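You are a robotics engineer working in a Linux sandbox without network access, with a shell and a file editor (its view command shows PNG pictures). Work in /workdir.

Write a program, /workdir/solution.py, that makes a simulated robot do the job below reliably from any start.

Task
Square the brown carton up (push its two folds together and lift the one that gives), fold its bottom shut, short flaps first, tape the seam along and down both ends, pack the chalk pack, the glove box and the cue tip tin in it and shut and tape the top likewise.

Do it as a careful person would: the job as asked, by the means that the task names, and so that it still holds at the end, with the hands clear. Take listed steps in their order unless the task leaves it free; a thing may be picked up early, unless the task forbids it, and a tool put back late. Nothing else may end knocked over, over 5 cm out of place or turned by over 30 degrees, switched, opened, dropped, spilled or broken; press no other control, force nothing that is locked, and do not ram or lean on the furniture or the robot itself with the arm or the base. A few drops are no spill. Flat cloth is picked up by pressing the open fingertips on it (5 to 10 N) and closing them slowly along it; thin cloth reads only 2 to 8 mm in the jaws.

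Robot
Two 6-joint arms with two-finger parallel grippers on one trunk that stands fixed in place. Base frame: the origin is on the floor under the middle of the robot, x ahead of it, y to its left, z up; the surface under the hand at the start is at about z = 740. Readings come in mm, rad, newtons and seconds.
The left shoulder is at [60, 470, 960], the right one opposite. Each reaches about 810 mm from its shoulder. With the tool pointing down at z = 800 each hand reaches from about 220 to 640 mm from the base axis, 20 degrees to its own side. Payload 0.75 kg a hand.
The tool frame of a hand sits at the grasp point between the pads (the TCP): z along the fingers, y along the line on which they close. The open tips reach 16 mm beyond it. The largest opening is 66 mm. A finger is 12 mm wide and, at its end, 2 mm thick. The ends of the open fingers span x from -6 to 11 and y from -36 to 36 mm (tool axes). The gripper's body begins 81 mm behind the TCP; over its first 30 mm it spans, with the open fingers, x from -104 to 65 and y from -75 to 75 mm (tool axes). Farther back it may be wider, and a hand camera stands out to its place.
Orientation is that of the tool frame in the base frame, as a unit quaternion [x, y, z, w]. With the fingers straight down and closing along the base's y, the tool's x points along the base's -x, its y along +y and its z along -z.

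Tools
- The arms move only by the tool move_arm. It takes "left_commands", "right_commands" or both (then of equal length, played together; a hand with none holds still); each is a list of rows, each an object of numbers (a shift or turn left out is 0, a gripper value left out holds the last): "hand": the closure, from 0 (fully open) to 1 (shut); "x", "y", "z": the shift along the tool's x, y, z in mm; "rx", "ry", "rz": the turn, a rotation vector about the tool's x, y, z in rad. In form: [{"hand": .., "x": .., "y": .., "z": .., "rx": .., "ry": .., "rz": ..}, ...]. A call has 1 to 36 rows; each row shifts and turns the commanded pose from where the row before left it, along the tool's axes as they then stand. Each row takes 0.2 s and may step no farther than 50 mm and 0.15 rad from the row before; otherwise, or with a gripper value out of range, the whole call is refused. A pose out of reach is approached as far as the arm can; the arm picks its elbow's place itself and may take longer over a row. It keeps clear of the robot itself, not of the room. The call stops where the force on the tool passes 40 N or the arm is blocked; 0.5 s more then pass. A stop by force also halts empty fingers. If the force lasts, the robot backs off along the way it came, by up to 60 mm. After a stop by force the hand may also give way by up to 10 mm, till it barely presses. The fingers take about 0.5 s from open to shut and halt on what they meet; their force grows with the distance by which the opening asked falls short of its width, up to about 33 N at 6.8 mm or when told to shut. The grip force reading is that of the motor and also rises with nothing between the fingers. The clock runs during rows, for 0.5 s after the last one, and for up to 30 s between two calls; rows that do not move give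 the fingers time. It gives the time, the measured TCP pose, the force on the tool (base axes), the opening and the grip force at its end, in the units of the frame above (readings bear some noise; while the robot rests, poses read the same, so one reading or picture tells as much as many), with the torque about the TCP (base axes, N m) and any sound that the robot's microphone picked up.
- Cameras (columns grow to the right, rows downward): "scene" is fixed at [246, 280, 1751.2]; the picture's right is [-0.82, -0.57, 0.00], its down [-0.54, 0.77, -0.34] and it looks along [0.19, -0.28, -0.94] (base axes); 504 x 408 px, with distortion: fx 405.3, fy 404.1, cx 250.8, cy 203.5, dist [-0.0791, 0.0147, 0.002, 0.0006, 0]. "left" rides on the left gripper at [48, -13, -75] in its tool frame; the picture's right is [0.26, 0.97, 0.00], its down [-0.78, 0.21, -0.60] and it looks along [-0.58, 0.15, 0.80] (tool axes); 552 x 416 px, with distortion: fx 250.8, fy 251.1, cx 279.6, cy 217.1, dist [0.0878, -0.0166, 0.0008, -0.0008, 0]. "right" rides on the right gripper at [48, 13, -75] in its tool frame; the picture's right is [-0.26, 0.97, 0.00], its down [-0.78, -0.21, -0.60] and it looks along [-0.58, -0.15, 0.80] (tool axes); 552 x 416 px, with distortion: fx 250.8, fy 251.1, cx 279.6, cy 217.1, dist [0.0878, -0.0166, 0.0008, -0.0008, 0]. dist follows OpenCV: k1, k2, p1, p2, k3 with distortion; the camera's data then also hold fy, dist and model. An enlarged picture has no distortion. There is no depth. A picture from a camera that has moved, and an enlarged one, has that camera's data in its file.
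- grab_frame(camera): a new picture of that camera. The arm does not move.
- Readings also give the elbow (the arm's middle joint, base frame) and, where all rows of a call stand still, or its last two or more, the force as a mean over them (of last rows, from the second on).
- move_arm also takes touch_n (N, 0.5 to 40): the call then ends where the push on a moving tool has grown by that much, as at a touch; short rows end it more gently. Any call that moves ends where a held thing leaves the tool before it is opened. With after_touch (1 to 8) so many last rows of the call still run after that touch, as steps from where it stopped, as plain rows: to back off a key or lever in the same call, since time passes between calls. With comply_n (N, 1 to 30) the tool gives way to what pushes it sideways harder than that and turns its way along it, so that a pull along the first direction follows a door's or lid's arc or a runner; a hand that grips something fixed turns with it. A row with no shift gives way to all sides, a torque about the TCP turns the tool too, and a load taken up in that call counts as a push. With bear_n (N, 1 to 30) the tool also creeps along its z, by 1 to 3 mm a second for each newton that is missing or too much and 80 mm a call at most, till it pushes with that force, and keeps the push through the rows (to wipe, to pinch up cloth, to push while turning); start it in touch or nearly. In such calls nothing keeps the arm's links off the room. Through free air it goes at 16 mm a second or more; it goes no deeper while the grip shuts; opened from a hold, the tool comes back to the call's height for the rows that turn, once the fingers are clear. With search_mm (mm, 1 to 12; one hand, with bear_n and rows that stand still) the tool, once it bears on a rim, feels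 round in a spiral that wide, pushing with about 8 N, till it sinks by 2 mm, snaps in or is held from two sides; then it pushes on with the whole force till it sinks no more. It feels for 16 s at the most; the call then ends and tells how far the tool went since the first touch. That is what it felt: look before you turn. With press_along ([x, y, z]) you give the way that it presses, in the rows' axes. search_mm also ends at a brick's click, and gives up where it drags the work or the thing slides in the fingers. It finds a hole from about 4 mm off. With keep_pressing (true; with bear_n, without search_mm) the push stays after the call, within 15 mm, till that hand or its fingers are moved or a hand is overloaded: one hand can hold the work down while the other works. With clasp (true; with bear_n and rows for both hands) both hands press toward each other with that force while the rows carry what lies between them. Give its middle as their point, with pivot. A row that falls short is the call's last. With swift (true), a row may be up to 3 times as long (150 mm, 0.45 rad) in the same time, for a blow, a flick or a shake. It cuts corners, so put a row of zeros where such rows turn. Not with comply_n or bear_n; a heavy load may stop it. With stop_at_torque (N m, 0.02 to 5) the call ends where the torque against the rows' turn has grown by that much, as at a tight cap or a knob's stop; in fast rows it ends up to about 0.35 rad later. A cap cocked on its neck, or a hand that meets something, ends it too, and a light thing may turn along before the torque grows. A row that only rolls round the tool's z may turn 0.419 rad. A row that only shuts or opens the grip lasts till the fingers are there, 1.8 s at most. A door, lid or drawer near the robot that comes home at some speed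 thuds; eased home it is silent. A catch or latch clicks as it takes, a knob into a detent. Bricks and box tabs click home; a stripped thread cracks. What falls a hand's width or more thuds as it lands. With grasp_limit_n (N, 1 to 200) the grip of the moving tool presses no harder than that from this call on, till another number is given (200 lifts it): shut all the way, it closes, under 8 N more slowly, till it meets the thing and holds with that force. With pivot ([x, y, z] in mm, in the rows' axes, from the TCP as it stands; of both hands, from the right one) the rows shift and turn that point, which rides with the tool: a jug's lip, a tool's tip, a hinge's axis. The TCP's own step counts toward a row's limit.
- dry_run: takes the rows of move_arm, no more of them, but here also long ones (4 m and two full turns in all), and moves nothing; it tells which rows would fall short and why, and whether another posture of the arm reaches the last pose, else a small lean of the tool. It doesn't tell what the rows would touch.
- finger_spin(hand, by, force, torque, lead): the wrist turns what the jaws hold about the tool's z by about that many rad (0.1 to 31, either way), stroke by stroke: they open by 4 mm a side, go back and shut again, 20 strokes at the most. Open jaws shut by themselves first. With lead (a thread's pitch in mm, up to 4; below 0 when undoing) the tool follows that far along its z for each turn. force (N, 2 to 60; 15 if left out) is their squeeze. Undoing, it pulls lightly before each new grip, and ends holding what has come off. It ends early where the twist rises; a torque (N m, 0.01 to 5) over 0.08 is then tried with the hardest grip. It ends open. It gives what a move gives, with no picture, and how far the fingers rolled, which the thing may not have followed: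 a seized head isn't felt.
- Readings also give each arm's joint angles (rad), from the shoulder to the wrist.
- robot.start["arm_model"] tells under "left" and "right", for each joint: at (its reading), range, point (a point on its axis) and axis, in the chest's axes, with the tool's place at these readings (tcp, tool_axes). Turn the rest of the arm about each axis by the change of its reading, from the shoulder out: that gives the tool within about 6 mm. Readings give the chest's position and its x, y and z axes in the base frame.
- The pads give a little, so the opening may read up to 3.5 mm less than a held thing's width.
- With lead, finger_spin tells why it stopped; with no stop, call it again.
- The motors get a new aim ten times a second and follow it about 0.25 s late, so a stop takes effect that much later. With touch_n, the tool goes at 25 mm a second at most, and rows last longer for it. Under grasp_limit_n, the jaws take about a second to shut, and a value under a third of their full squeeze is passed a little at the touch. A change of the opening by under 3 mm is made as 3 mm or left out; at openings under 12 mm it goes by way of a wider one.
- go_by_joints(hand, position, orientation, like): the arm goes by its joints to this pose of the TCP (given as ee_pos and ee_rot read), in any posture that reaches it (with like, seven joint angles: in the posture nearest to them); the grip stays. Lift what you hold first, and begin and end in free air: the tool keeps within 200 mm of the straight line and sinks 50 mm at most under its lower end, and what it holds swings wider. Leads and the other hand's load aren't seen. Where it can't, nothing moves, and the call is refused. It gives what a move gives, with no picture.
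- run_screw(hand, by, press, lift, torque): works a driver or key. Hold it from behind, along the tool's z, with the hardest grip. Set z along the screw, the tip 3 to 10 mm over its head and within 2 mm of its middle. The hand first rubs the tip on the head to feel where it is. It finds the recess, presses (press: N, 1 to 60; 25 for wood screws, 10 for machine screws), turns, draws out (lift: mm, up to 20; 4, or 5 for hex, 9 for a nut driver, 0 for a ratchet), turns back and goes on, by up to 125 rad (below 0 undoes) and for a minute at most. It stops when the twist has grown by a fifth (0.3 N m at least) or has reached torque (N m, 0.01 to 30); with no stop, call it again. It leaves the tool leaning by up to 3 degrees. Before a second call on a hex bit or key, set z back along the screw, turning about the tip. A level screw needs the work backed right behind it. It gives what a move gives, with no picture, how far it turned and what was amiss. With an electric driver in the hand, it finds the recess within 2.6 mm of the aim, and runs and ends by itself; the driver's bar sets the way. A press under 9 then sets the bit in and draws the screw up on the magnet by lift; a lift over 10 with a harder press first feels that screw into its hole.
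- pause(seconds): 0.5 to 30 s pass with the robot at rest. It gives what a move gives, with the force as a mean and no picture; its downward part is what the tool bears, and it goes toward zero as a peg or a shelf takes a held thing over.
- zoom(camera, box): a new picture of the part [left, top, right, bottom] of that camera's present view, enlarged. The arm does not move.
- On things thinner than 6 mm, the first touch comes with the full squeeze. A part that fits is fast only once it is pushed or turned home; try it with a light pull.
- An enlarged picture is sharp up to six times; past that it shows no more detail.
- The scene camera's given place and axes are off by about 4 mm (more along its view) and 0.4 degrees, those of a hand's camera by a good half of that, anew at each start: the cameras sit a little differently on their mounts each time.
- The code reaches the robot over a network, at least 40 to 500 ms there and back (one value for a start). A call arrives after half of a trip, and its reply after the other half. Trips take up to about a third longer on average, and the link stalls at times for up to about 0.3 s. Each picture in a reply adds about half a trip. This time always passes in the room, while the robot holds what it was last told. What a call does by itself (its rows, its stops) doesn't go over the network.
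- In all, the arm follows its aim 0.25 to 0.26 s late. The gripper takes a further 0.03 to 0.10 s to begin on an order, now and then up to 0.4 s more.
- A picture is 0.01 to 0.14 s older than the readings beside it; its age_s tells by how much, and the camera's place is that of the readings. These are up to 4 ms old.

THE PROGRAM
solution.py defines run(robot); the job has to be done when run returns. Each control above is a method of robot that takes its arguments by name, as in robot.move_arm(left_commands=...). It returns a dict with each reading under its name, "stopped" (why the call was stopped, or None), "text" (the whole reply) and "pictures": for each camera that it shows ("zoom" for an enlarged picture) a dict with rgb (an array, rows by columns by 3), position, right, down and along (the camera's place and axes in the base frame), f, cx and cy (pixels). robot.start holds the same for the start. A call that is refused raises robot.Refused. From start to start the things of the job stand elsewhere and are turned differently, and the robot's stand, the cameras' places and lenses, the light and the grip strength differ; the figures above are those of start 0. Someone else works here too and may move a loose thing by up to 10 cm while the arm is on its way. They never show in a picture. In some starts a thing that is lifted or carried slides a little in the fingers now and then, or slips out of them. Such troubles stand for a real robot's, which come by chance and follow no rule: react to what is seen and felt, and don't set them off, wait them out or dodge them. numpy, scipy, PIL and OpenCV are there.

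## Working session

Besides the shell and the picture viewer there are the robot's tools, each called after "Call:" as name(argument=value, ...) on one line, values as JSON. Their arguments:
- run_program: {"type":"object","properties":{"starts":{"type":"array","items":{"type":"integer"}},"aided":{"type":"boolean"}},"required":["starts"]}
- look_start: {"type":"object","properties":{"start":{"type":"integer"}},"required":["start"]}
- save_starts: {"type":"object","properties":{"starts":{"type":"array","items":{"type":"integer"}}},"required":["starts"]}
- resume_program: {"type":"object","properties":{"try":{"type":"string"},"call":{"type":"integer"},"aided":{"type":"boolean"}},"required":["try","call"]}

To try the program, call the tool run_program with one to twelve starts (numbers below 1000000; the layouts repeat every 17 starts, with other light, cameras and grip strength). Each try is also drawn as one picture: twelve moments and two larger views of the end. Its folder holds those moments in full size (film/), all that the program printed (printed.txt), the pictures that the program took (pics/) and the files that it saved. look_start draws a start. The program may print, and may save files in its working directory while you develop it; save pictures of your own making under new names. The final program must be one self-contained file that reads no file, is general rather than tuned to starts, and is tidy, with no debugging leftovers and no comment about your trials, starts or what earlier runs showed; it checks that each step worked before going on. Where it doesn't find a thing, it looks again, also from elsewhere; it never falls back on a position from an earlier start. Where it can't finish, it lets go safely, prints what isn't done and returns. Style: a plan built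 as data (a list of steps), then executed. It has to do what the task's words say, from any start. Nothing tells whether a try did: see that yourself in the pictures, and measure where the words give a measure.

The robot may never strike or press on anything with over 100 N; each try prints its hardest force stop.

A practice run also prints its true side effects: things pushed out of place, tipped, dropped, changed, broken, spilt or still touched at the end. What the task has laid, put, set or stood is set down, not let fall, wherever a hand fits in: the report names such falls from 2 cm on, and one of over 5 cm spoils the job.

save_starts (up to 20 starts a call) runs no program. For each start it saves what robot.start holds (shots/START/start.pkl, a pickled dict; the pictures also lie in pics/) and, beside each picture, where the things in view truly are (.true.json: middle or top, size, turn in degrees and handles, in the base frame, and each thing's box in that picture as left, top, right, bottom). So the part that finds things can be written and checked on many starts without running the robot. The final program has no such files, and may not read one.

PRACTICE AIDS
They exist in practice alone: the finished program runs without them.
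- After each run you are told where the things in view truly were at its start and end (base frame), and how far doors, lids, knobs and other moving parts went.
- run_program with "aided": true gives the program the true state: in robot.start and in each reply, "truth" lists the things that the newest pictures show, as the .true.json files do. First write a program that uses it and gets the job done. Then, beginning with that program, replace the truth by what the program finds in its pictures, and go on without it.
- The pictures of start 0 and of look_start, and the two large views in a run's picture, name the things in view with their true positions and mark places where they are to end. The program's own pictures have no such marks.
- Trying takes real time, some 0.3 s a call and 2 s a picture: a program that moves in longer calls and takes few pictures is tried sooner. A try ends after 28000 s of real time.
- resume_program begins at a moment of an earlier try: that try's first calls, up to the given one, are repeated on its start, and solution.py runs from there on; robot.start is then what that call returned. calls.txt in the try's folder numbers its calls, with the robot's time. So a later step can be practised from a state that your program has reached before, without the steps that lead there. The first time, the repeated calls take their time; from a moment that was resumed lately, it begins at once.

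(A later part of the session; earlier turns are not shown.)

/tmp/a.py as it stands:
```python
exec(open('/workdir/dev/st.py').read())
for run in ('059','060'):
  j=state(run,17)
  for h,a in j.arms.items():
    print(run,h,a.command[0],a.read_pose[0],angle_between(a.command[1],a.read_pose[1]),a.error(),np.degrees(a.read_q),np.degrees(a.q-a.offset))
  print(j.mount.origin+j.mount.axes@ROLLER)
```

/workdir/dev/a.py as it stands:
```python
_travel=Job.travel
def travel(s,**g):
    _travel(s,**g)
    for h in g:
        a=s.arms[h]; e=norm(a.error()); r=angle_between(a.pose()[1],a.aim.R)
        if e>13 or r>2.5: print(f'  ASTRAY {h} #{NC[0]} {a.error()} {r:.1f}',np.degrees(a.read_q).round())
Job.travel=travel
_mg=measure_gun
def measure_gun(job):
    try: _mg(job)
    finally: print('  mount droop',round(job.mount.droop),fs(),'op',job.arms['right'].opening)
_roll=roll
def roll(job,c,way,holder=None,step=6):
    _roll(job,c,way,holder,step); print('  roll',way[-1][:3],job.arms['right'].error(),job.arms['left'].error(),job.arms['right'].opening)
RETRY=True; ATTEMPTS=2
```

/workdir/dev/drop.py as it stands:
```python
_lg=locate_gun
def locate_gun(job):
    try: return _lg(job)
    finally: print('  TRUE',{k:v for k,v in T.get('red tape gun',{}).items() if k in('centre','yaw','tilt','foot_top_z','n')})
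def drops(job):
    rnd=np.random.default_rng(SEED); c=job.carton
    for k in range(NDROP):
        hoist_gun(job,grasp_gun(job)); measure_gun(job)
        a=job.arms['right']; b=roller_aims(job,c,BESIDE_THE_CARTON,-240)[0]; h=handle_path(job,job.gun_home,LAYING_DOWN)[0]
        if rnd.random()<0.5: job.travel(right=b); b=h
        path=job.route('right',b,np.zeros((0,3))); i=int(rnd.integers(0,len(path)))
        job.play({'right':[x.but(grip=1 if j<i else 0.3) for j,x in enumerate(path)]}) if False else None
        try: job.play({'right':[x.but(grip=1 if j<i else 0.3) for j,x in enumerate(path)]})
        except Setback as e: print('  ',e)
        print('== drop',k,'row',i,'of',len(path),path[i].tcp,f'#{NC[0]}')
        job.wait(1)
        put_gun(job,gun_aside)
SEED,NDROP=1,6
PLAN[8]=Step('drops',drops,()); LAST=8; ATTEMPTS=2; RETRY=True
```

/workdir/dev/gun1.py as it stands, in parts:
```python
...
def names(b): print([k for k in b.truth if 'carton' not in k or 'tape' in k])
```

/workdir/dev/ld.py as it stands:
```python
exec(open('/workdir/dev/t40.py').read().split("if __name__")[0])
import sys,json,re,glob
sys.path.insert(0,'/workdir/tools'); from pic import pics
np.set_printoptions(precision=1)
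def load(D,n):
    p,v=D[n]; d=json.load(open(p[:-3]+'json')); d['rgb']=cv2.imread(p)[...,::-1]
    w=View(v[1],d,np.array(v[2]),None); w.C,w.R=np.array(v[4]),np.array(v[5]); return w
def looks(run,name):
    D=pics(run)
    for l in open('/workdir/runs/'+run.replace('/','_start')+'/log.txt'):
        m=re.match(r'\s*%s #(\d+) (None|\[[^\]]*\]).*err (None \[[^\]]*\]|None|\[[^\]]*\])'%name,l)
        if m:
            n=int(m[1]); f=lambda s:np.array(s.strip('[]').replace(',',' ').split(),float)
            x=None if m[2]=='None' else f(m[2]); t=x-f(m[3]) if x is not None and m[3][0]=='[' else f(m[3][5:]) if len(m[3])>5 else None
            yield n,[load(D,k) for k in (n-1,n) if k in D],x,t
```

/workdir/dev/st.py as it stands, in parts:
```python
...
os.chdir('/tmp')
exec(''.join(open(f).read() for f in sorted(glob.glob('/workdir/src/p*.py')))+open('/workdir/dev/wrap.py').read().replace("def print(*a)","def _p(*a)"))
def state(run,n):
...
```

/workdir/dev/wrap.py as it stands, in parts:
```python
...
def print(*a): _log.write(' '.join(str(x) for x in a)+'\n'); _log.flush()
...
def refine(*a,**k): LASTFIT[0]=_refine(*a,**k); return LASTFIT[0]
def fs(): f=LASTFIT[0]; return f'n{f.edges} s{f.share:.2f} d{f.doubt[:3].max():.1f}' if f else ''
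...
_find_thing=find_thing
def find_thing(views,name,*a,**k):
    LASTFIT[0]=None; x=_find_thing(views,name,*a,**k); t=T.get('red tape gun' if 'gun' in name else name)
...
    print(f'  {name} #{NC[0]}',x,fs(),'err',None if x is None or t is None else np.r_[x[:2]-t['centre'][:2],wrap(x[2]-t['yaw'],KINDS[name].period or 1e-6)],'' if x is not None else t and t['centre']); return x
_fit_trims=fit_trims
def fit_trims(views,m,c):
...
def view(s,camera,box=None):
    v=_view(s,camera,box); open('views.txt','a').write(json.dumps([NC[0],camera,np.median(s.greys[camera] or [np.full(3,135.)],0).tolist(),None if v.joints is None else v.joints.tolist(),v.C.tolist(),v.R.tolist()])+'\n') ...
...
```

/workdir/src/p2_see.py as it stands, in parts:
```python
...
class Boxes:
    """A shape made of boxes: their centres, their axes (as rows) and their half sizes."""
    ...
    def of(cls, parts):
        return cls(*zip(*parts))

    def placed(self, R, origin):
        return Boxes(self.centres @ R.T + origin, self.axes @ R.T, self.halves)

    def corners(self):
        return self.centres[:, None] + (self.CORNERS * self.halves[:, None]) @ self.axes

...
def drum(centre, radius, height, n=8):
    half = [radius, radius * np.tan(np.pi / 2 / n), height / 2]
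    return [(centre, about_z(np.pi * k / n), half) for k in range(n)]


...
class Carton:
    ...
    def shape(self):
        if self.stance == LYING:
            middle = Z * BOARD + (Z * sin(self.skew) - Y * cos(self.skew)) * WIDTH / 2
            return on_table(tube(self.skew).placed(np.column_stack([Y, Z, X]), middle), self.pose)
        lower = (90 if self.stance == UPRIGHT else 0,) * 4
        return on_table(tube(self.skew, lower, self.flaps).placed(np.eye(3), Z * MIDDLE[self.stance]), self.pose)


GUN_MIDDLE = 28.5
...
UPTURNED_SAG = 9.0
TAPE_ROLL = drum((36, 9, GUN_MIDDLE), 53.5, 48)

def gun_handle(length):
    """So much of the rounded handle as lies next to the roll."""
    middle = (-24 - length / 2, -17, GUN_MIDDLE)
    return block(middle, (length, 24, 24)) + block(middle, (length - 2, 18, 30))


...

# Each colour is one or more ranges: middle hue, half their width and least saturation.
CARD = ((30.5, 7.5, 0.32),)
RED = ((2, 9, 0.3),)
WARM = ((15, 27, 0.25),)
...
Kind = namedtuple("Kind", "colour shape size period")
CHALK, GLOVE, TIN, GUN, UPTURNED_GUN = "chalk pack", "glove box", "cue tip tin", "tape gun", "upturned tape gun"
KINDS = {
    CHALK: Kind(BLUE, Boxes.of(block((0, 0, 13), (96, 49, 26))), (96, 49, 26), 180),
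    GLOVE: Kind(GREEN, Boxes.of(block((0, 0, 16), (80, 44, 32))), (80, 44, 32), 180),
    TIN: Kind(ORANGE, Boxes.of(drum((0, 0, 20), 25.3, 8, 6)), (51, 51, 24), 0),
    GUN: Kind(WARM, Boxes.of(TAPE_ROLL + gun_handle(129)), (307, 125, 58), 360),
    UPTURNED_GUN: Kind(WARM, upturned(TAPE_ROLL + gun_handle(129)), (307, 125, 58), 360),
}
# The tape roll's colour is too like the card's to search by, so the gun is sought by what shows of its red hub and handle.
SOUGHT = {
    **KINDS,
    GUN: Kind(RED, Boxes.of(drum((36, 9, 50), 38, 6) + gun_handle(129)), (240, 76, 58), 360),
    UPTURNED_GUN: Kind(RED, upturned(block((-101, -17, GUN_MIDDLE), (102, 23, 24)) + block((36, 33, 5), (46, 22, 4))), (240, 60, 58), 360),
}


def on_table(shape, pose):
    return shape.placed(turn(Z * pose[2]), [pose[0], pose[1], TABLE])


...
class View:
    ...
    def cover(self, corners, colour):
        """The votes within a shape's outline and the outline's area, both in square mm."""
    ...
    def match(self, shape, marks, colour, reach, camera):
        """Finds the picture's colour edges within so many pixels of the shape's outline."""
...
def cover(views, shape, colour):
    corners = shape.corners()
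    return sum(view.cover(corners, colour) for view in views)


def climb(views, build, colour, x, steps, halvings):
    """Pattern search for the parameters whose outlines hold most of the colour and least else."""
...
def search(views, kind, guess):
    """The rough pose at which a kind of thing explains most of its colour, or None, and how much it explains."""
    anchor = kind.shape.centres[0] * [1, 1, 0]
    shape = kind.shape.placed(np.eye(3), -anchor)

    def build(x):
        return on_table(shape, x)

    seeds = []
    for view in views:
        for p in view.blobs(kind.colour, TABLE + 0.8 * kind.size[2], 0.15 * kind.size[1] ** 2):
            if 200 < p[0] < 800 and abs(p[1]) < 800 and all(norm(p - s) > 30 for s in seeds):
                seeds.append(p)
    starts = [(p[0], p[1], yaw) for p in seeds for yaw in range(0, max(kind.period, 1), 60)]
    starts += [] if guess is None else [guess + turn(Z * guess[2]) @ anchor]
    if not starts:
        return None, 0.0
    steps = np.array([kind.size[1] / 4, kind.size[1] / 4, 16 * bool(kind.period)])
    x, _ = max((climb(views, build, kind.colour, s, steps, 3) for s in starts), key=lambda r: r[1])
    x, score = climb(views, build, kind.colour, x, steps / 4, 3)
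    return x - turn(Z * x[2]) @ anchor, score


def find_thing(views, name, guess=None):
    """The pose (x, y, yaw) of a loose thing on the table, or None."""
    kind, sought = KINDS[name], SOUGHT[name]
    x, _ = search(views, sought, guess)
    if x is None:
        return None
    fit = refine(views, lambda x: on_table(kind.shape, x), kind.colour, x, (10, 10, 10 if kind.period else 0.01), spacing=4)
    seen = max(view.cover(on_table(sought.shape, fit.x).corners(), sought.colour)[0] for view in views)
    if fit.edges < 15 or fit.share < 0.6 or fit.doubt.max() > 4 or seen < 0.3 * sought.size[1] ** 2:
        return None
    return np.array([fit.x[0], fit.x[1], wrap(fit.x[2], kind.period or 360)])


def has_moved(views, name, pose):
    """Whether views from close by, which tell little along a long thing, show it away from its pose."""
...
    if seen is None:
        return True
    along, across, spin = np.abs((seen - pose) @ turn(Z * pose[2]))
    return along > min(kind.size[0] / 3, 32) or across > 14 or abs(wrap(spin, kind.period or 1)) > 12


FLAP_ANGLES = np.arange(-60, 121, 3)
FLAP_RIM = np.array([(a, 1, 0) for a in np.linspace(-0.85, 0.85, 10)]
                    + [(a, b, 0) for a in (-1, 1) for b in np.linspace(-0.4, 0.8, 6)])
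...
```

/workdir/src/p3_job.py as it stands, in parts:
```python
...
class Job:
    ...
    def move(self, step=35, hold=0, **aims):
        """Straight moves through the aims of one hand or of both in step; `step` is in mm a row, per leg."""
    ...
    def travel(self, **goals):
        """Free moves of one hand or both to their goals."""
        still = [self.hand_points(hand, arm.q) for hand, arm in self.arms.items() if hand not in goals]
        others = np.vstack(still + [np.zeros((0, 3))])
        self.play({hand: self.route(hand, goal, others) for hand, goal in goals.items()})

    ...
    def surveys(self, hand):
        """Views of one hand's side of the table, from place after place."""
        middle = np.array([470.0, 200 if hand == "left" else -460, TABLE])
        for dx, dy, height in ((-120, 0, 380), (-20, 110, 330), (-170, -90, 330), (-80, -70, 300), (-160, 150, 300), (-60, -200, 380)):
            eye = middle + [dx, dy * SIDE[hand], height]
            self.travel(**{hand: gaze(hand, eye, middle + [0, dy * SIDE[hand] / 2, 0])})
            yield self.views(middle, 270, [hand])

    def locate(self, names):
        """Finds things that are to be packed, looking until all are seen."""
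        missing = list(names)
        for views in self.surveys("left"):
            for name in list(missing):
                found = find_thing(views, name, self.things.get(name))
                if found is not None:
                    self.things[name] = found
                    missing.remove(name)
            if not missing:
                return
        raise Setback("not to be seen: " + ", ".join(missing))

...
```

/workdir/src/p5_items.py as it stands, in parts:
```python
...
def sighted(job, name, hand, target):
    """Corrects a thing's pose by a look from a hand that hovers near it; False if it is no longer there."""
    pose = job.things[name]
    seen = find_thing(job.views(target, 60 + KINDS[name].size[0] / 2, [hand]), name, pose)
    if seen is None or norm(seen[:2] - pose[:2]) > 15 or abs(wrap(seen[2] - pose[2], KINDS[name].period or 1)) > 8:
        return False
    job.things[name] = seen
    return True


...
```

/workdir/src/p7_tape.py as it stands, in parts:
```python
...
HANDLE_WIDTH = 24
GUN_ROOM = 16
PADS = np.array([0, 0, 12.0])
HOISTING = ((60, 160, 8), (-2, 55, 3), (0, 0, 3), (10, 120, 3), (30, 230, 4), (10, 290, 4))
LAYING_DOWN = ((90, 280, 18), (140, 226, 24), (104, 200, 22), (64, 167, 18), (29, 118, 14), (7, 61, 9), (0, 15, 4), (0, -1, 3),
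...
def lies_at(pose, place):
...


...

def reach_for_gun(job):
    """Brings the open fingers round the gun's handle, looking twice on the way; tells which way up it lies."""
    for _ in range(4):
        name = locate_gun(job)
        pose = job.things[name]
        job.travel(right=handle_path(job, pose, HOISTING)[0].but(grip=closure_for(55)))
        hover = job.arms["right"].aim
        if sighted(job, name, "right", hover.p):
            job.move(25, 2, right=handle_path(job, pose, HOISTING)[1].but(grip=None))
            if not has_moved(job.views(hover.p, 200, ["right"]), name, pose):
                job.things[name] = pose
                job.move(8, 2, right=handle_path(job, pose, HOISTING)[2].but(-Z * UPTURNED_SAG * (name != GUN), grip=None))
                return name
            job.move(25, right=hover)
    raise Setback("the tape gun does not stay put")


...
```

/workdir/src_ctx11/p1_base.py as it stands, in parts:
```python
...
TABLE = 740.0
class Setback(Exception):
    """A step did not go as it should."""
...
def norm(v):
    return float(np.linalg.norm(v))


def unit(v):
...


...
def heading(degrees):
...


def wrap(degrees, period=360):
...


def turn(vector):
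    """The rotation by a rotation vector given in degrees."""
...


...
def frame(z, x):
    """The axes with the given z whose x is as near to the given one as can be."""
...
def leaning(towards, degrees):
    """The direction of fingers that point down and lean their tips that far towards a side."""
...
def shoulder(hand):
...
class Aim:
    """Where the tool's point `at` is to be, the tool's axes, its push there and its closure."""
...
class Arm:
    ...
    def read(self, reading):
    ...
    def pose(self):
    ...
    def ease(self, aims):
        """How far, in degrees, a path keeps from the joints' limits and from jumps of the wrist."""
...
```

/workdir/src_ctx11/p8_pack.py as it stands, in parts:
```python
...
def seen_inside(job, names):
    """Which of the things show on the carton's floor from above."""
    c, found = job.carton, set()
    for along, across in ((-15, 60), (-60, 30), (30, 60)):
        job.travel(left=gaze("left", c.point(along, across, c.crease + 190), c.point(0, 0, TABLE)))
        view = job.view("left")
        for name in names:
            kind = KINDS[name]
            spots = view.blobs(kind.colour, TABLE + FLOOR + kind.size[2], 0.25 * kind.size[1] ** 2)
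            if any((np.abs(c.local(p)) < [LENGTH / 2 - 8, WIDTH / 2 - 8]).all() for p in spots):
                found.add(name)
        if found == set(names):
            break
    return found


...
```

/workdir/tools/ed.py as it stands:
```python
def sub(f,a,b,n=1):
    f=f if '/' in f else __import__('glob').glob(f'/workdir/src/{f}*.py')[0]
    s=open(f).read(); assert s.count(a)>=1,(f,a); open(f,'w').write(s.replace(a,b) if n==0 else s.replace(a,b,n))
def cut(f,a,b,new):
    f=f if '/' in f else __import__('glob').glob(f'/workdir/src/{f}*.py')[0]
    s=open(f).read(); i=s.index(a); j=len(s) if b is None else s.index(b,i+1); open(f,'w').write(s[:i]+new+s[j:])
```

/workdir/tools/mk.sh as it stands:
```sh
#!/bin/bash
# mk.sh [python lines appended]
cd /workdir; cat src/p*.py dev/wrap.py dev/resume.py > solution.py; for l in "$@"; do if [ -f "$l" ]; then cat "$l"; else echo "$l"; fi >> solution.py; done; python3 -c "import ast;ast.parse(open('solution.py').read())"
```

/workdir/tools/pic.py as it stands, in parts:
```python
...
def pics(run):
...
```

View /tmp/m.png

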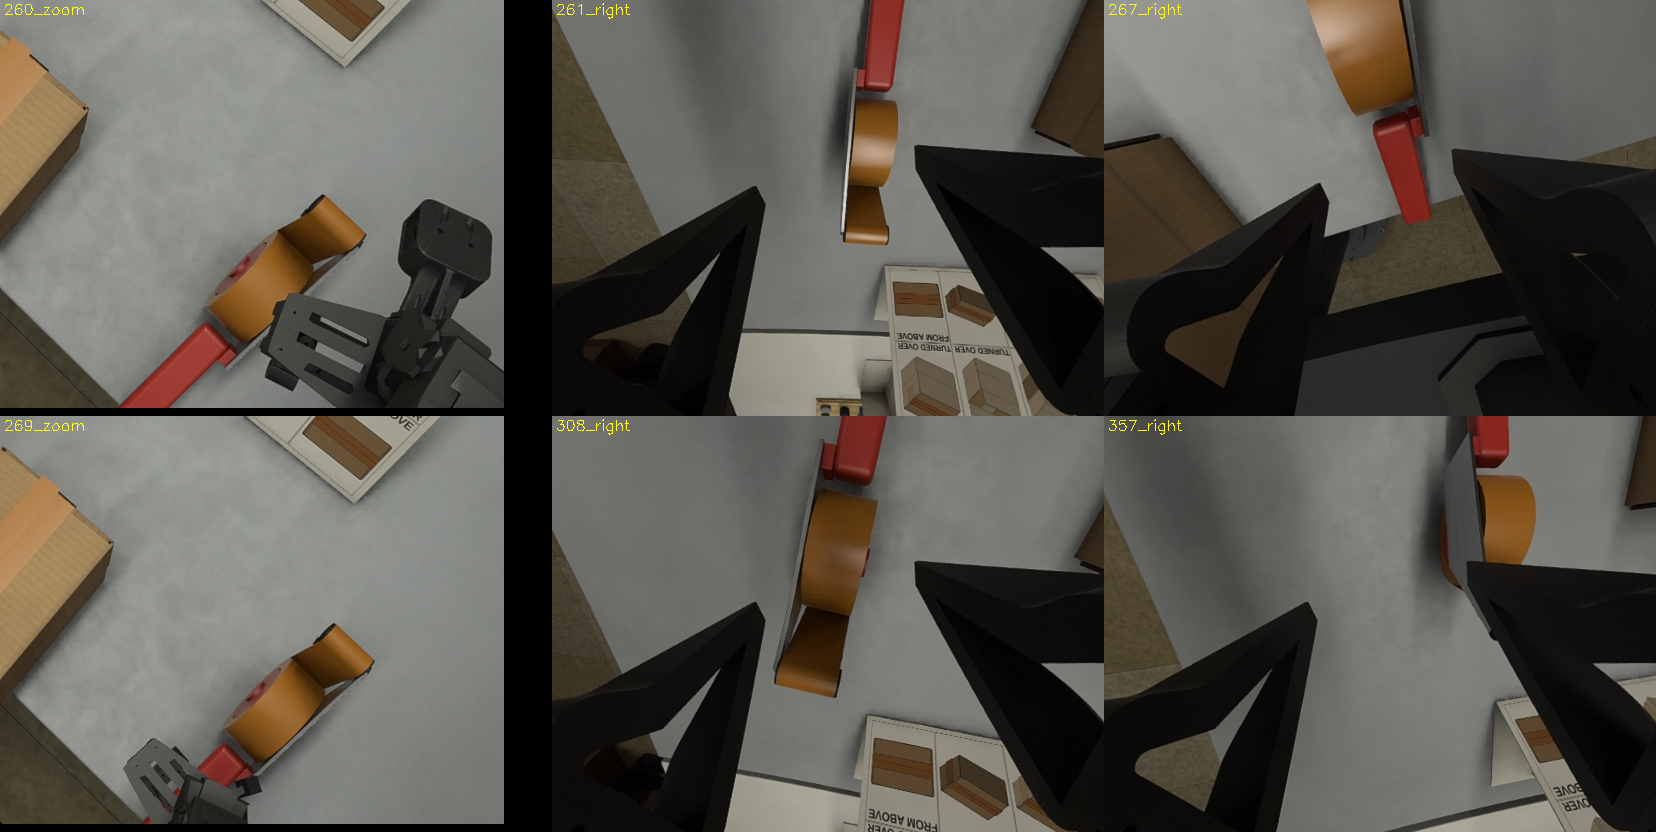

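View /workdir/runs/083_start13/film.png

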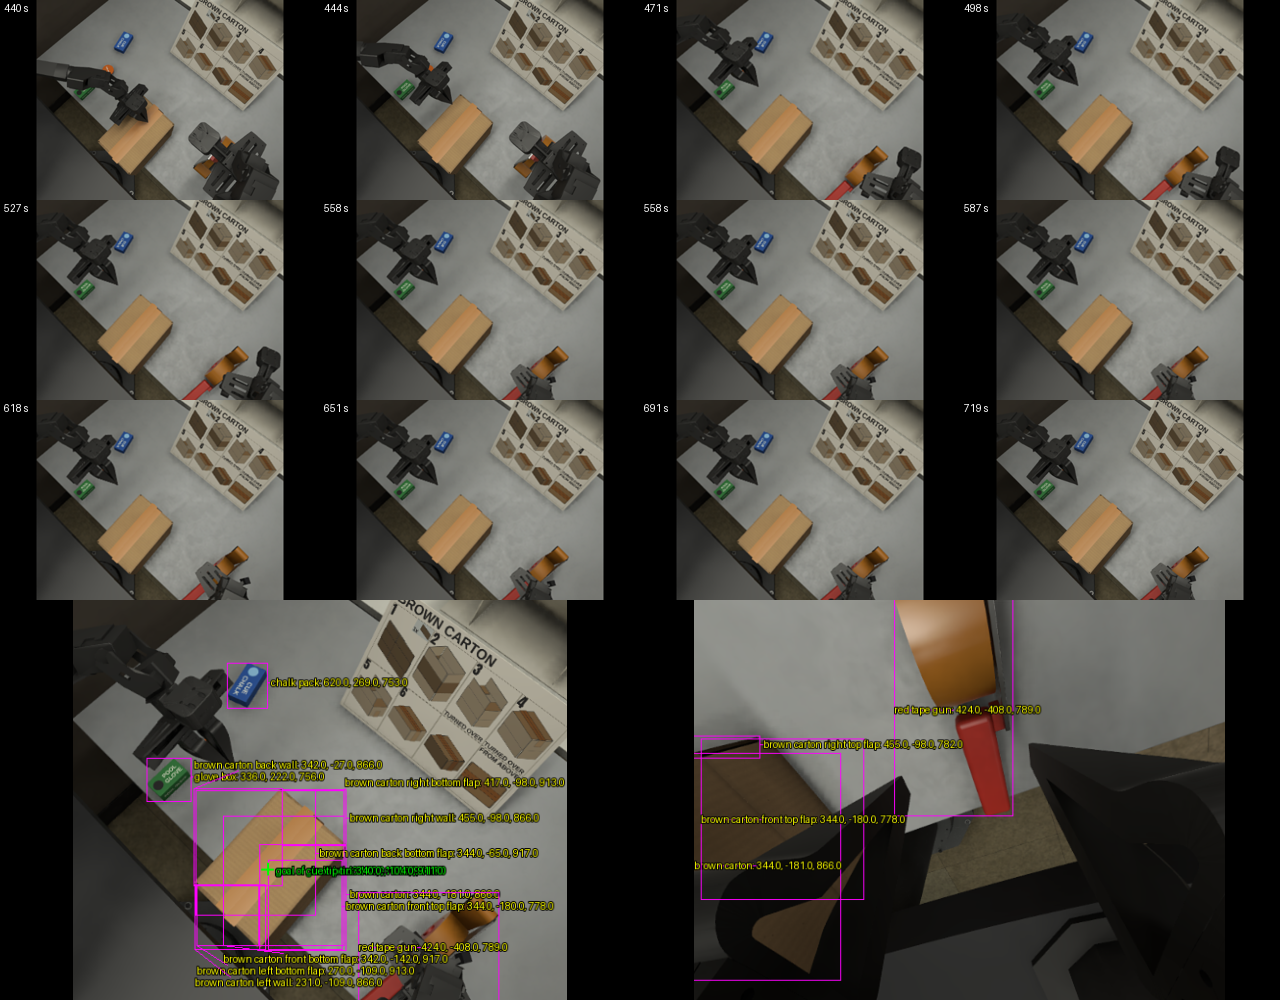

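```bash
cd /workdir; python3 - <<'E'
exec(open('tools/ed.py').read())
sub('p2','''

# Each colour is one''','''

def on_edge(parts):
    """Parts of the gun standing on its roll and the handle's tail, the roll over the origin."""
    return Boxes.of(parts).placed(np.eye(3), -ROLL_MIDDLE).placed(turn(-Y * 20.6) @ turn(-X * 90), Z * ROLL_RADIUS)


# Each colour is one''')
sub('p2','TAPE_ROLL = drum((36, 9, GUN_MIDDLE), 53.5, 48)','ROLL_MIDDLE, ROLL_RADIUS = np.array([36, 9, GUN_MIDDLE]), 53.5\nTAPE_ROLL = drum(ROLL_MIDDLE, ROLL_RADIUS, 48)')
sub('p2','''CHALK, GLOVE, TIN, GUN, UPTURNED_GUN = "chalk pack", "glove box", "cue tip tin", "tape gun", "upturned tape gun"''',
'''CHALK, GLOVE, TIN = "chalk pack", "glove box", "cue tip tin"
GUN, UPTURNED_GUN, GUN_ON_EDGE = "tape gun", "upturned tape gun", "tape gun on edge"''')
sub('p2','''(307, 125, 58), 360),
}''','''(307, 125, 58), 360),
    GUN_ON_EDGE: Kind(WARM, on_edge(TAPE_ROLL + gun_handle(129)), (280, 58, 160), 360),
}''')
sub('p2','''(240, 60, 58), 360),
''','''(240, 60, 58), 360),
    GUN_ON_EDGE: Kind(RED, on_edge(gun_handle(129)), (129, 60, 50), 360),
''')
sub('p2','''"""The rough pose at which a kind of thing explains most of its colour, or None, and how much it explains."""''','''"""The rough poses at which a kind of thing explains much of its colour, the best first."""''')
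cut('p2','''    if not starts:
        return None, 0.0''','''def has_moved''','''    steps = np.array([kind.size[1] / 4, kind.size[1] / 4, 16 * bool(kind.period)])
    peaks, poses = sorted((climb(views, build, kind.colour, s, steps, 3) for s in starts), key=lambda peak: -peak[1]), []
    for x, score in peaks:
        if not poses or score > 0.5 * peaks[0][1] and len(poses) < 2 and abs(wrap(x[2] - poses[0][2], kind.period or 1)) > 120:
            x, _ = climb(views, build, kind.colour, x, steps / 4, 3)
            poses.append(x - turn(Z * x[2]) @ anchor)
    return poses


Sighting = namedtuple("Sighting", "edges name pose")


def sightings(views, name, guess):
    """The poses (x, y, yaw) at which a loose thing's outline fits the views."""
    kind, sought = KINDS[name], SOUGHT[name]
    for x in search(views, sought, guess):
        fit = refine(views, lambda x: on_table(kind.shape, x), kind.colour, x, (10, 10, 10 if kind.period else 0.01), spacing=4)
        seen = max(view.cover(on_table(sought.shape, fit.x).corners(), sought.colour)[0] for view in views)
        whole = len({box for match in fit.matches for box in match.box}) / len(kind.shape.centres)
        if fit.edges >= 15 and fit.share >= 0.6 and fit.doubt.max() <= 4 and seen >= 0.3 * sought.size[1] ** 2 and whole >= 0.5:
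            yield Sighting(fit.edges, name, np.array([fit.x[0], fit.x[1], wrap(fit.x[2], kind.period or 360)]))


def find_thing(views, names, guesses):
    """The best sighting of a thing that may lie in any of the ways named, or None."""
    found = [sighting for name in names for sighting in sightings(views, name, guesses.get(name))]
    return max(found, key=lambda sighting: sighting.edges, default=None)


''')
sub('p2','''    kind, seen = KINDS[name], search(views, SOUGHT[name], pose)[0]
    if seen is None:
        return True
    along, across, spin = np.abs((seen - pose) @ turn(Z * pose[2]))
    return along > min(kind.size[0] / 3, 32) or across > 14 or abs(wrap(spin, kind.period or 1)) > 12''',
'''    kind = KINDS[name]
    shifts = [np.abs((seen - pose) @ turn(Z * pose[2])) for seen in search(views, SOUGHT[name], pose)]
    return all(along > min(kind.size[0] / 3, 32) or across > 14 or abs(wrap(spin, kind.period or 1)) > 12
               for along, across, spin in shifts)''')
sub('p3','''                found = find_thing(views, name, self.things.get(name))
                if found is not None:
                    self.things[name] = found
''','''                found = find_thing(views, [name], self.things)
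                if found:
                    self.things[name] = found.pose
''')
sub('p5','''[hand]), name, pose)
    if seen is None or norm(seen[:2] - pose[:2]) > 15 or abs(wrap(seen[2] - pose[2], KINDS[name].period or 1)) > 8:
        return False
    job.things[name] = seen
''','''[hand]), [name], job.things)
    if not seen or norm(seen.pose[:2] - pose[:2]) > 15 or abs(wrap(seen.pose[2] - pose[2], KINDS[name].period or 1)) > 8:
        return False
    job.things[name] = seen.pose
''')
cut('p7','def locate_gun(job):','def reach_for_gun','''def tip_gun_over(job, pose):
    """Pushes the gun that stands on its roll over onto a side, towards the free part of the table."""
    foot, side = np.array([pose[0], pose[1], TABLE]), heading(pose[2] + 90)
    side = side * np.sign(side @ (FREE_TABLE - foot))
    outwards = unit((foot - shoulder("right")) * [1, 1, 0])
    paths = [[Aim(foot + side * forth + Z * up, frame(leaning(outwards, lean), side * sense), grip=1, at=Z * 16)
              for forth, up in ((-60, 190), (-55, 88), (25, 88), (-10, 190))] for lean in (0, 10, 20) for sense in (1, -1)]
    hover, *push = max(paths, key=lambda path: min(job.arms["right"].ease(path), 8))
    job.travel(right=hover)
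    job.move((15, 6, 20), right=push)


def locate_gun(job):
    """Finds the tape gun lying and tells which way up. Where someone else has put it is its home from then on."""
    for views in job.surveys("right"):
        seen = find_thing(views, [GUN] if job.gun_home is None else [GUN, UPTURNED_GUN, GUN_ON_EDGE], job.things)
        if seen and seen.name == GUN_ON_EDGE:
            job.gun_rest = None
            tip_gun_over(job, seen.pose)
        elif seen:
            if job.gun_home is None or job.gun_rest is not None and seen.name == GUN and not lies_at(seen.pose, job.gun_rest):
                job.gun_home = job.gun_rest = seen.pose
            job.things[seen.name] = seen.pose
            return seen.name
    raise Setback("the tape gun is not to be seen lying on the table")


''')
sub('p7','GUN_ROOM = 16\n','GUN_ROOM = 16\nFREE_TABLE = np.array([470.0, -490, TABLE])\n')
cut('/workdir/dev/wrap.py','def find_thing(views,name,*a,**k):','_fit_trims=fit_trims','''def find_thing(views,names,g):
    LASTFIT[0]=None; s=_find_thing(views,names,g); name=s.name if s else names[0]; t=T.get('red tape gun' if 'gun' in name else name)
    if t and name==UPTURNED_GUN: t=dict(t,centre=list(np.array(t['centre'])+turn(Z*t['yaw'])@[-152,0,0]),yaw=t['yaw']+180)
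    if t and name==GUN_ON_EDGE: t=dict(t,centre=list(np.array(t['centre'])+turn(Z*t['yaw'])@[37,0,0]))
    x=s.pose if s else None
    print(f'  {name} #{NC[0]}',x,f'n{s.edges}' if s else fs(),'err',None if x is None or t is None else np.r_[x[:2]-t['centre'][:2],wrap(x[2]-t['yaw'],KINDS[name].period or 1e-6)],'' if x is not None else t and np.array(t['centre'])); return s
''')
E
cat > dev/t55.py <<'E'
exec(open('/workdir/dev/ld.py').read())
import time
ALL=[GUN,UPTURNED_GUN,GUN_ON_EDGE]
def both_(vs): return [(s.name[:3]+s.name[-2:],s.edges,s.pose.round().tolist()) for s in sorted((s for n in ALL for s in sightings(vs,n,None)),key=lambda s:-s.edges)]
D=pics('079/13'); print('truth 468,-686,-74')
for n in (215,218,221,224,227):
    t0=time.time(); print(n,*both_([load(D,k) for k in (n-1,n) if k in D]),round(time.time()-t0,1))
D=pics('083/13'); print('truth 461,-411,-5')
for n in (219,225,234,255,258,261,264,307,310):
    t0=time.time(); print(n,*both_([load(D,k) for k in (n-1,n) if k in D]),round(time.time()-t0,1))
for run in ('078/0','078/2','078/7','078/8','078/15','078/16','079/4','079/5'):
    for n,vs,x,t in list(looks(run,'tape gun'))[:2]: print(run,n,t,*both_(vs))
E
python3 dev/t55.py
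```

```text
truth 468,-686,-74
215 ('uptun', 80, [457.0, -690.0, -76.0]) ('uptun', 43, [402.0, -611.0, 104.0]) 0.5
218 ('uptun', 149, [460.0, -689.0, -75.0]) ('tapge', 36, [407.0, -514.0, 102.0]) 0.5
221 ('uptun', 186, [458.0, -692.0, -76.0]) 0.3
224 ('uptun', 133, [457.0, -690.0, -76.0]) 0.5
227 ('uptun', 170, [458.0, -690.0, -76.0]) 0.5
truth 461,-411,-5
219 ('tapge', 163, [459.0, -416.0, -3.0]) 0.4
225 ('tapge', 135, [458.0, -416.0, -3.0]) ('uptun', 38, [392.0, -394.0, -6.0]) 0.5
234 ('tapge', 164, [459.0, -415.0, -6.0]) 0.4
255 ('tapge', 170, [459.0, -415.0, -6.0]) 0.4
258 ('tapge', 167, [458.0, -415.0, -5.0]) ('uptun', 39, [285.0, -415.0, 173.0]) 0.6
261 0.3
264 ('tapge', 132, [458.0, -415.0, -6.0]) ('uptun', 42, [294.0, -415.0, 176.0]) 0.6
307 ('tapge', 170, [459.0, -415.0, -6.0]) 0.4
310 ('tapge', 169, [458.0, -414.0, -5.0]) 0.5
078/0 201 [ 444. -501.   13.] ('tapun', 280, [444.0, -497.0, 14.0]) ('uptun', 173, [322.0, -583.0, -144.0]) ('tapge', 167, [469.0, -471.0, 33.0])
078/0 204 [ 444. -501.   13.] ('tapun', 278, [443.0, -498.0, 14.0]) ('uptun', 158, [323.0, -588.0, -142.0])
078/2 184 [ 582. -485.   27.] ('tapun', 199, [585.0, -486.0, 27.0])
078/2 187 [ 582. -485.   27.] ('tapun', 180, [582.0, -487.0, 27.0])
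078/7 202 [ 437. -422.    0.] ('tapun', 241, [435.0, -427.0, 1.0]) ('tapge', 68, [470.0, -462.0, -7.0])
078/7 205 [ 437. -422.    0.] ('tapun', 167, [434.0, -427.0, 1.0]) ('uptun', 100, [291.0, -471.0, -161.0]) ('tapge', 60, [222.0, -452.0, -179.0])
078/8 300 [ 484. -463.    5.] ('tapun', 246, [488.0, -462.0, 6.0]) ('uptun', 59, [366.0, -510.0, -172.0])
078/8 303 [ 484. -463.    5.] ('tapun', 183, [488.0, -462.0, 6.0]) ('uptun', 108, [352.0, -524.0, -153.0]) ('uptun', 53, [430.0, -467.0, 5.0])
078/15 204 [ 484. -463.    5.] ('tapun', 336, [489.0, -463.0, 5.0]) ('uptun', 276, [352.0, -523.0, -154.0]) ('uptun', 26, [577.0, -408.0, 34.0])
078/15 207 [ 484. -463.    5.] ('tapun', 259, [488.0, -463.0, 5.0]) ('tapun', 180, [559.0, -461.0, 150.0]) ('uptun', 180, [352.0, -526.0, -153.0]) ('uptun', 124, [459.0, -467.0, 4.0])
078/16 201 [ 535. -451.  -12.] ('tapun', 308, [537.0, -455.0, -12.0]) ('uptun', 198, [389.0, -465.0, -173.0])
078/16 204 [ 535. -451.  -12.] ('tapun', 198, [536.0, -454.0, -12.0]) ('uptun', 120, [387.0, -462.0, -174.0]) ('uptun', 115, [514.0, -448.0, -12.0])
079/4 201 [ 483. -450.    1.] ('tapun', 348, [480.0, -451.0, 1.0]) ('uptun', 229, [340.0, -504.0, -157.0])
079/4 204 [ 483. -450.    1.] ('tapun', 276, [479.0, -452.0, 1.0]) ('uptun', 170, [340.0, -507.0, -157.0]) ('uptun', 115, [457.0, -454.0, -0.0])
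079/5 203 [ 501. -470.   25.] ('tapun', 213, [501.0, -472.0, 26.0]) ('tapun', 176, [567.0, -450.0, 162.0])
079/5 206 [ 501. -470.   25.] ('tapun', 179, [500.0, -472.0, 26.0]) ('uptun', 116, [398.0, -581.0, -131.0])
```

```bash
cd /workdir; python3 - <<'E'
exec(open('tools/ed.py').read())
sub('p2','"Sighting", "edges name pose"','"Sighting", "merit name pose"')
sub('p2','Sighting(fit.edges, name','Sighting(fit.edges * seen, name')
sub('p2','sighting: sighting.edges','sighting: sighting.merit')
sub('/workdir/dev/wrap.py',"f'n{s.edges}'","f'm{s.merit/1000:.0f}'")
sub('/workdir/dev/t55.py',"s.edges,s.pose","round(s.merit/1000),s.pose")
sub('/workdir/dev/t55.py',"-s.edges","-s.merit")
E
python3 dev/t55.py | cut -c1-170 | sed -E 's/\[[-0-9., ]*\]//g'; tools/mk.sh dev/a.py dev/drop.py
```

```text
truth 468,-686,-74
215 ('uptun', 215, ) ('uptun', 78, ) 0.5
218 ('uptun', 503, ) ('tapge', 64, ) 0.4
221 ('uptun', 273, ) 0.3
224 ('uptun', 269, ) 0.4
227 ('uptun', 611, ) 0.4
truth 461,-411,-5
219 ('tapge', 618, ) 0.3
225 ('tapge', 502, ) ('uptun', 91, ) 0.5
234 ('tapge', 665, ) 0.4
255 ('tapge', 693, ) 0.4
258 ('tapge', 684, ) ('uptun', 66, ) 0.5
261 0.2
264 ('tapge', 483, ) ('uptun', 55, ) 0.5
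307 ('tapge', 693, ) 0.4
310 ('tapge', 691, ) 0.5
078/0 201  ('tapun', 2010, ) ('tapge', 562, ) ('uptun', 544, )
078/0 204  ('tapun', 2070, ) ('uptun', 530, )
078/2 184  ('tapun', 1260, )
078/2 187  ('tapun', 1234, )
078/7 202  ('tapun', 1529, ) ('tapge', 230, )
078/7 205  ('tapun', 1150, ) ('uptun', 223, ) ('tapge', 170, )
078/8 300  ('tapun', 1662, ) ('uptun', 174, )
078/8 303  ('tapun', 1329, ) ('uptun', 275, ) ('uptun', 134, )
078/15 204  ('tapun', 2551, ) ('uptun', 641, ) ('uptun', 49, )
078/15 207  ('tapun', 1986, ) ('tapun', 817, ) ('uptun', 439, ) ('uptun', 265, [459.0,
078/16 201  ('tapun', 2088, ) ('uptun', 619, )
078/16 204  ('tapun', 1402, ) ('uptun', 386, ) ('uptun', 278, )
079/4 201  ('tapun', 2696, ) ('uptun', 688, )
079/4 204  ('tapun', 2122, ) ('uptun', 522, ) ('uptun', 311, )
079/5 203  ('tapun', 1457, ) ('tapun', 381, )
079/5 206  ('tapun', 1278, ) ('uptun', 226, )
```

Call:
resume_program(try="079_start13", call=209, aided=true)

```text
start 13: the program ran to its end; ended at 867 s after 233 calls; force stops 0; side effects: tape gun on the floor; picture: runs/084_start13/film.png
truly, at the start (base frame, mm): brown carton middle [455.0, -55.0, 742.0], turned -90.0 degrees; chalk pack middle [620.0, 269.0, 753.0], turned -163.0 degrees; brown carton inside top [410.0, -55.0, 818.0], turned -90.0 degrees; glove box middle [552.0, 107.0, 756.0], turned 0.0 degrees; cue tip tin middle [470.0, 214.0, 752.0], turned 68.0 degrees; brown carton front bottom flap middle [366.0, -55.0, 742.0], turned to 0.0 degrees (shut 90.0, open 0.0); brown carton left bottom flap middle [370.0, -20.0, 748.0], turned to 0.0 degrees (shut 90.0, open 0.0); brown carton back bottom flap middle [366.0, -205.0, 751.0], turned to 0.0 degrees (shut 90.0, open 0.0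); brown carton left wall middle [455.0, -20.0, 748.0], turned to 2.0 degrees (shut 90.0, open 0.0); brown carton back wall middle [455.0, -205.0, 751.0], turned to 178.0 degrees (shut 90.0, open 0.0); brown carton left top flap middle [540.0, -20.0, 748.0], turned to 0.0 degrees (shut 90.0, open 0.0); brown carton front top flap middle [544.0, -55.0, 742.0], turned to 0.0 degrees (shut 90.0, open 0.0); brown carton back top flap middle [544.0, -205.0, 751.0], turned to 0.0 degrees (shut 90.0, open 0.0)
truly, at the end (base frame, mm): brown carton middle [344.0, -181.0, 866.0], turned 3.0 degrees; chalk pack middle [620.0, 269.0, 753.0], turned -163.0 degrees; brown carton inside top [340.0, -104.0, 911.0], turned 3.0 degrees; glove box middle [336.0, 222.0, 756.0], turned 1.0 degrees; brown carton front bottom flap middle [342.0, -142.0, 917.0], turned to 90.3 degrees (shut 90.0, open 0.0); brown carton right bottom flap middle [417.0, -98.0, 913.0], turned to 90.1 degrees (shut 90.0, open 0.0); brown carton back bottom flap middle [344.0, -65.0, 917.0], turned to 90.3 degrees (shut 90.0, open 0.0); brown carton right wall middle [455.0, -98.0, 866.0], turned to 87.6 degrees (shut 90.0, open 0.0); brown carton left bottom flap middle [270.0, -109.0, 913.0], turned to 90.1 degrees (shut 90.0, open 0.0); brown carton back wall middle [342.0, -27.0, 866.0], turned to 92.4 degrees (shut 90.0, open 0.0); brown carton front top flap middle [344.0, -180.0, 778.0], turned to 0.2 degrees (shut 90.0, open 0.0); brown carton left wall middle [231.0, -109.0, 866.0], turned to 87.6 degrees (shut 90.0, open 0.0)
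truly, parts that move: brown carton front bottom flap turns from 90 (shut) to 0 (open) degrees: 0 at the start, 0 to 90.3 on the way, 90.3 at the end; brown carton left bottom flap turns from 90 (shut) to 0 (open) degrees: 0 at the start, 0 to 90.1 on the way, 90.1 at the end; brown carton back bottom flap turns from 90 (shut) to 0 (open) degrees: 0 at the start, 0 to 90.3 on the way, 90.3 at the end; brown carton left wall turns from 90 (shut) to 0 (open) degrees: 2 at the start, 2 to 87.6 on the way, 87.6 at the end; brown carton back wall turns from 90 (shut) to 0 (open) degrees: 178 at the start, 92.4 to 178 on the way, 92.4 at the end; brown carton left top flap turns from 90 (shut) to 0 (open) degrees: 0 at the start, 0 to 0 on the way, -0 at the end; brown carton front top flap turns from 90 (shut) to 0 (open) degrees: 0 at the start, 0 to 0.2 on the way, 0.2 at the end; brown carton back top flap turns from 90 (shut) to 0 (open) degrees: 0 at the start, 0 to 0 on the way, 0 at the end
```

```bash
cd /workdir; cat runs/084_start13/log.txt | sed -E "s/'foot_top_z.*//; s/ +/ /g" | cut -c1-150
```

```text
== 7 lay the tape gun down t=444 #210
 tape gun #219 [ 490.1 -461. 6. ] m1534 err [-2.9 -4. 0. ] 
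 TRUE {'centre': [493.0, -457.0, 769.0], 'yaw': 6.0, 'tilt': 0, 
== 8 drops t=472 #219
 tape gun #222 [ 490. -461. 6.1] m1520 err [-3. -4. 0.1] 
 TRUE {'centre': [493.0, -457.0, 769.0], 'yaw': 6.0, 'tilt': 0, 
 tape gun #225 [ 489.1 -462. 6. ] m1243 err [-3.9 -5. 0. ] 
 mount droop 82 n78 s0.93 d0.6 op 21.8
 SOUND heard 508.5 thud
== drop 0 row 28 of 38 [ 425.4 -380.6 1132.2] #235
 upturned tape gun #240 [ 497.9 -584.6 -33.7] m284 err [-9. -6.1 -1.7] 
 TRUE {'centre': [378.0, -498.0, 767.0], 'yaw': 148.0, 'tilt': 176, 
 upturned tape gun #243 [ 498. -584.6 -33.7] m288 err [-8.9 -6.1 -1.7] 
 TRUE {'centre': [378.0, -498.0, 767.0], 'yaw': 148.0, 'tilt': 176, 
 upturned tape gun #246 [ 500.6 -582.1 -32.6] m413 err [-6.3 -3.6 -0.6] 
 tape gun #263 [ 491.7 -462.2 6.3] m1543 err [-3.3 -4.2 0.3] 
 TRUE {'centre': [495.0, -458.0, 769.0], 'yaw': 6.0, 'tilt': 0, 
 tape gun #266 [ 491.7 -462.3 6.3] m1589 err [-3.3 -4.3 0.3] 
 TRUE {'centre': [495.0, -458.0, 769.0], 'yaw': 6.0, 'tilt': 0, 
 tape gun #269 [ 490.6 -463. 6.3] m1256 err [-4.4 -5. 0.3] 
 mount droop 84 n78 s0.92 d0.6 op 21.8
 SOUND heard 616.7 thud
 STOP 616.7 stopped in row 17 (right hand): the held thing left the tool; the commanded pose is now the measured one
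 a move was stopped: stopped in row 17 (right hand): the held thing left the tool; the commanded pose is now the measured one
== drop 1 row 36 of 38 [ 491.3 -478.2 1062.3] #280
 tape gun on edge #285 [ 448.9 -541.8 89.3] m405 err [-5.1 -2.8 -0.7] 
 tape gun on edge #290 [ 504.9 -547.7 76.1] m629 err [-6. -2.6 0.1] 
 upturned tape gun #295 [ 433.6 -700.7 -66.6] m178 err [-9.6 -4.9 -1.6] 
 TRUE {'centre': [379.0, -558.0, 767.0], 'yaw': 115.0, 'tilt': 176, 
 upturned tape gun #298 [ 432.5 -700.1 -66.8] m252 err [-10.7 -4.3 -1.8] 
 TRUE {'centre': [379.0, -558.0, 767.0], 'yaw': 115.0, 'tilt': 176, 
 upturned tape gun #300 [ 433.2 -698.8 -66.6] m345 err [-10. -3.1 -1.6] 
 tape gun #315 [ 491.8 -465.9 5.9] m1589 err [-3.2 -3.9 0.9] 
 TRUE {'centre': [495.0, -462.0, 769.0], 'yaw': 5.0, 'tilt': 0, 
 tape gun #318 [ 491.8 -465.9 5.9] m1535 err [-3.2 -3.9 0.9] 
 TRUE {'centre': [495.0, -462.0, 769.0], 'yaw': 5.0, 'tilt': 0, 
 tape gun #321 [ 490.9 -466.3 5.8] m1252 err [-4.1 -4.3 0.8] 
 mount droop 65 n17 s0.55 d1.6 op 21.8
 SOUND heard 736.6 thud, thud
== drop 2 row 9 of 39 [ 429.5 -455.3 1086.6] #331
 tape gun #336 None n0 s0.00 d10.0 err None [ 465. -463. 998.]
 tape gun #339 None n0 s0.00 d10.0 err None [ 465. -463. 998.]
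 tape gun #342 None n0 s0.00 d10.0 err None [ 465. -463. 998.]
 tape gun #345 None n0 s0.00 d10.0 err None [ 465. -463. 998.]
 tape gun #348 None n0 s0.00 d10.0 err None [ 465. -463. 998.]
 tape gun #351 None n0 s0.00 d10.0 err None [ 465. -463. 998.]
 TRUE {'centre': [465.0, -463.0, 998.0], 'yaw': 7.0, 'tilt': 62, 
Setback while trying to drops: the tape gun is not to be seen lying on the table
 tape gun #355 None n0 s0.00 d10.0 err None [ 465. -463. 998.]
 tape gun #358 None n0 s0.00 d10.0 err None [ 465. -463. 998.]
 tape gun #361 None n0 s0.00 d10.0 err None [ 465. -463. 998.]
 tape gun #364 None n0 s0.00 d10.0 err None [ 465. -463. 998.]
 tape gun #367 None n0 s0.00 d10.0 err None [ 465. -463. 998.]
 tape gun #370 None n0 s0.00 d10.0 err None [ 465. -463. 998.]
 TRUE {'centre': [465.0, -463.0, 998.0], 'yaw': 7.0, 'tilt': 62, 
Setback while trying to lay the tape gun down: the tape gun is not to be seen lying on the table
 tape gun #373 None n0 s0.00 d10.0 err None [ 465. -463. 998.]
 tape gun #376 None n0 s0.00 d10.0 err None [ 465. -463. 998.]
 tape gun #379 None n0 s0.00 d10.0 err None [ 465. -463. 998.]
 tape gun #382 None n0 s0.00 d10.0 err None [ 465. -463. 998.]
 tape gun #385 None n0 s0.00 d10.0 err None [ 465. -463. 998.]
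 tape gun #388 None n0 s0.00 d10.0 err None [ 465. -463. 998.]
 TRUE {'centre': [465.0, -463.0, 998.0], 'yaw': 7.0, 'tilt': 62, 
Setback while trying to lay the tape gun down: the tape gun is not to be seen lying on the table
 tape gun #391 None n0 s0.00 d10.0 err None [ 465. -463. 998.]
 tape gun #394 None n0 s0.00 d10.0 err None [ 465. -463. 998.]
 tape gun #397 None n0 s0.00 d10.0 err None [ 465. -463. 998.]
 tape gun #400 None n0 s0.00 d10.0 err None [ 465. -463. 998.]
 tape gun #403 None n0 s0.00 d10.0 err None [ 465. -463. 998.]
 tape gun #406 None n0 s0.00 d10.0 err None [ 465. -463. 998.]
 TRUE {'centre': [465.0, -463.0, 998.0], 'yaw': 7.0, 'tilt': 62, 
Setback while trying to drops: the tape gun is not to be seen lying on the table
 tape gun #409 None n0 s0.00 d10.0 err None [ 465. -463. 998.]
 tape gun #412 None n0 s0.00 d10.0 err None [ 465. -463. 998.]
 tape gun #415 None n0 s0.00 d10.0 err None [ 465. -463. 998.]
 tape gun #418 None n0 s0.00 d10.0 err None [ 465. -463. 998.]
 tape gun #421 None n0 s0.00 d10.0 err None [ 465. -463. 998.]
 tape gun #424 None n0 s0.00 d10.0 err None [ 465. -463. 998.]
 TRUE {'centre': [465.0, -463.0, 998.0], 'yaw': 7.0, 'tilt': 62, 
Setback while trying to lay the tape gun down: the tape gun is not to be seen lying on the table
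 tape gun #427 None n0 s0.00 d10.0 err None [ 465. -463. 998.]
 tape gun #430 None n0 s0.00 d10.0 err None [ 465. -463. 998.]
 tape gun #433 None n0 s0.00 d10.0 err None [ 465. -463. 998.]
 tape gun #436 None n0 s0.00 d10.0 err None [ 465. -463. 998.]
 tape gun #439 None n0 s0.00 d10.0 err None [ 465. -463. 998.]
 tape gun #442 None n0 s0.00 d10.0 err None [ 465. -463. 998.]
 TRUE {'centre': [465.0, -463.0, 998.0], 'yaw': 7.0, 'tilt': 62, 
Setback while trying to lay the tape gun down: the tape gun is not to be seen lying on the table
GAVE UP
```

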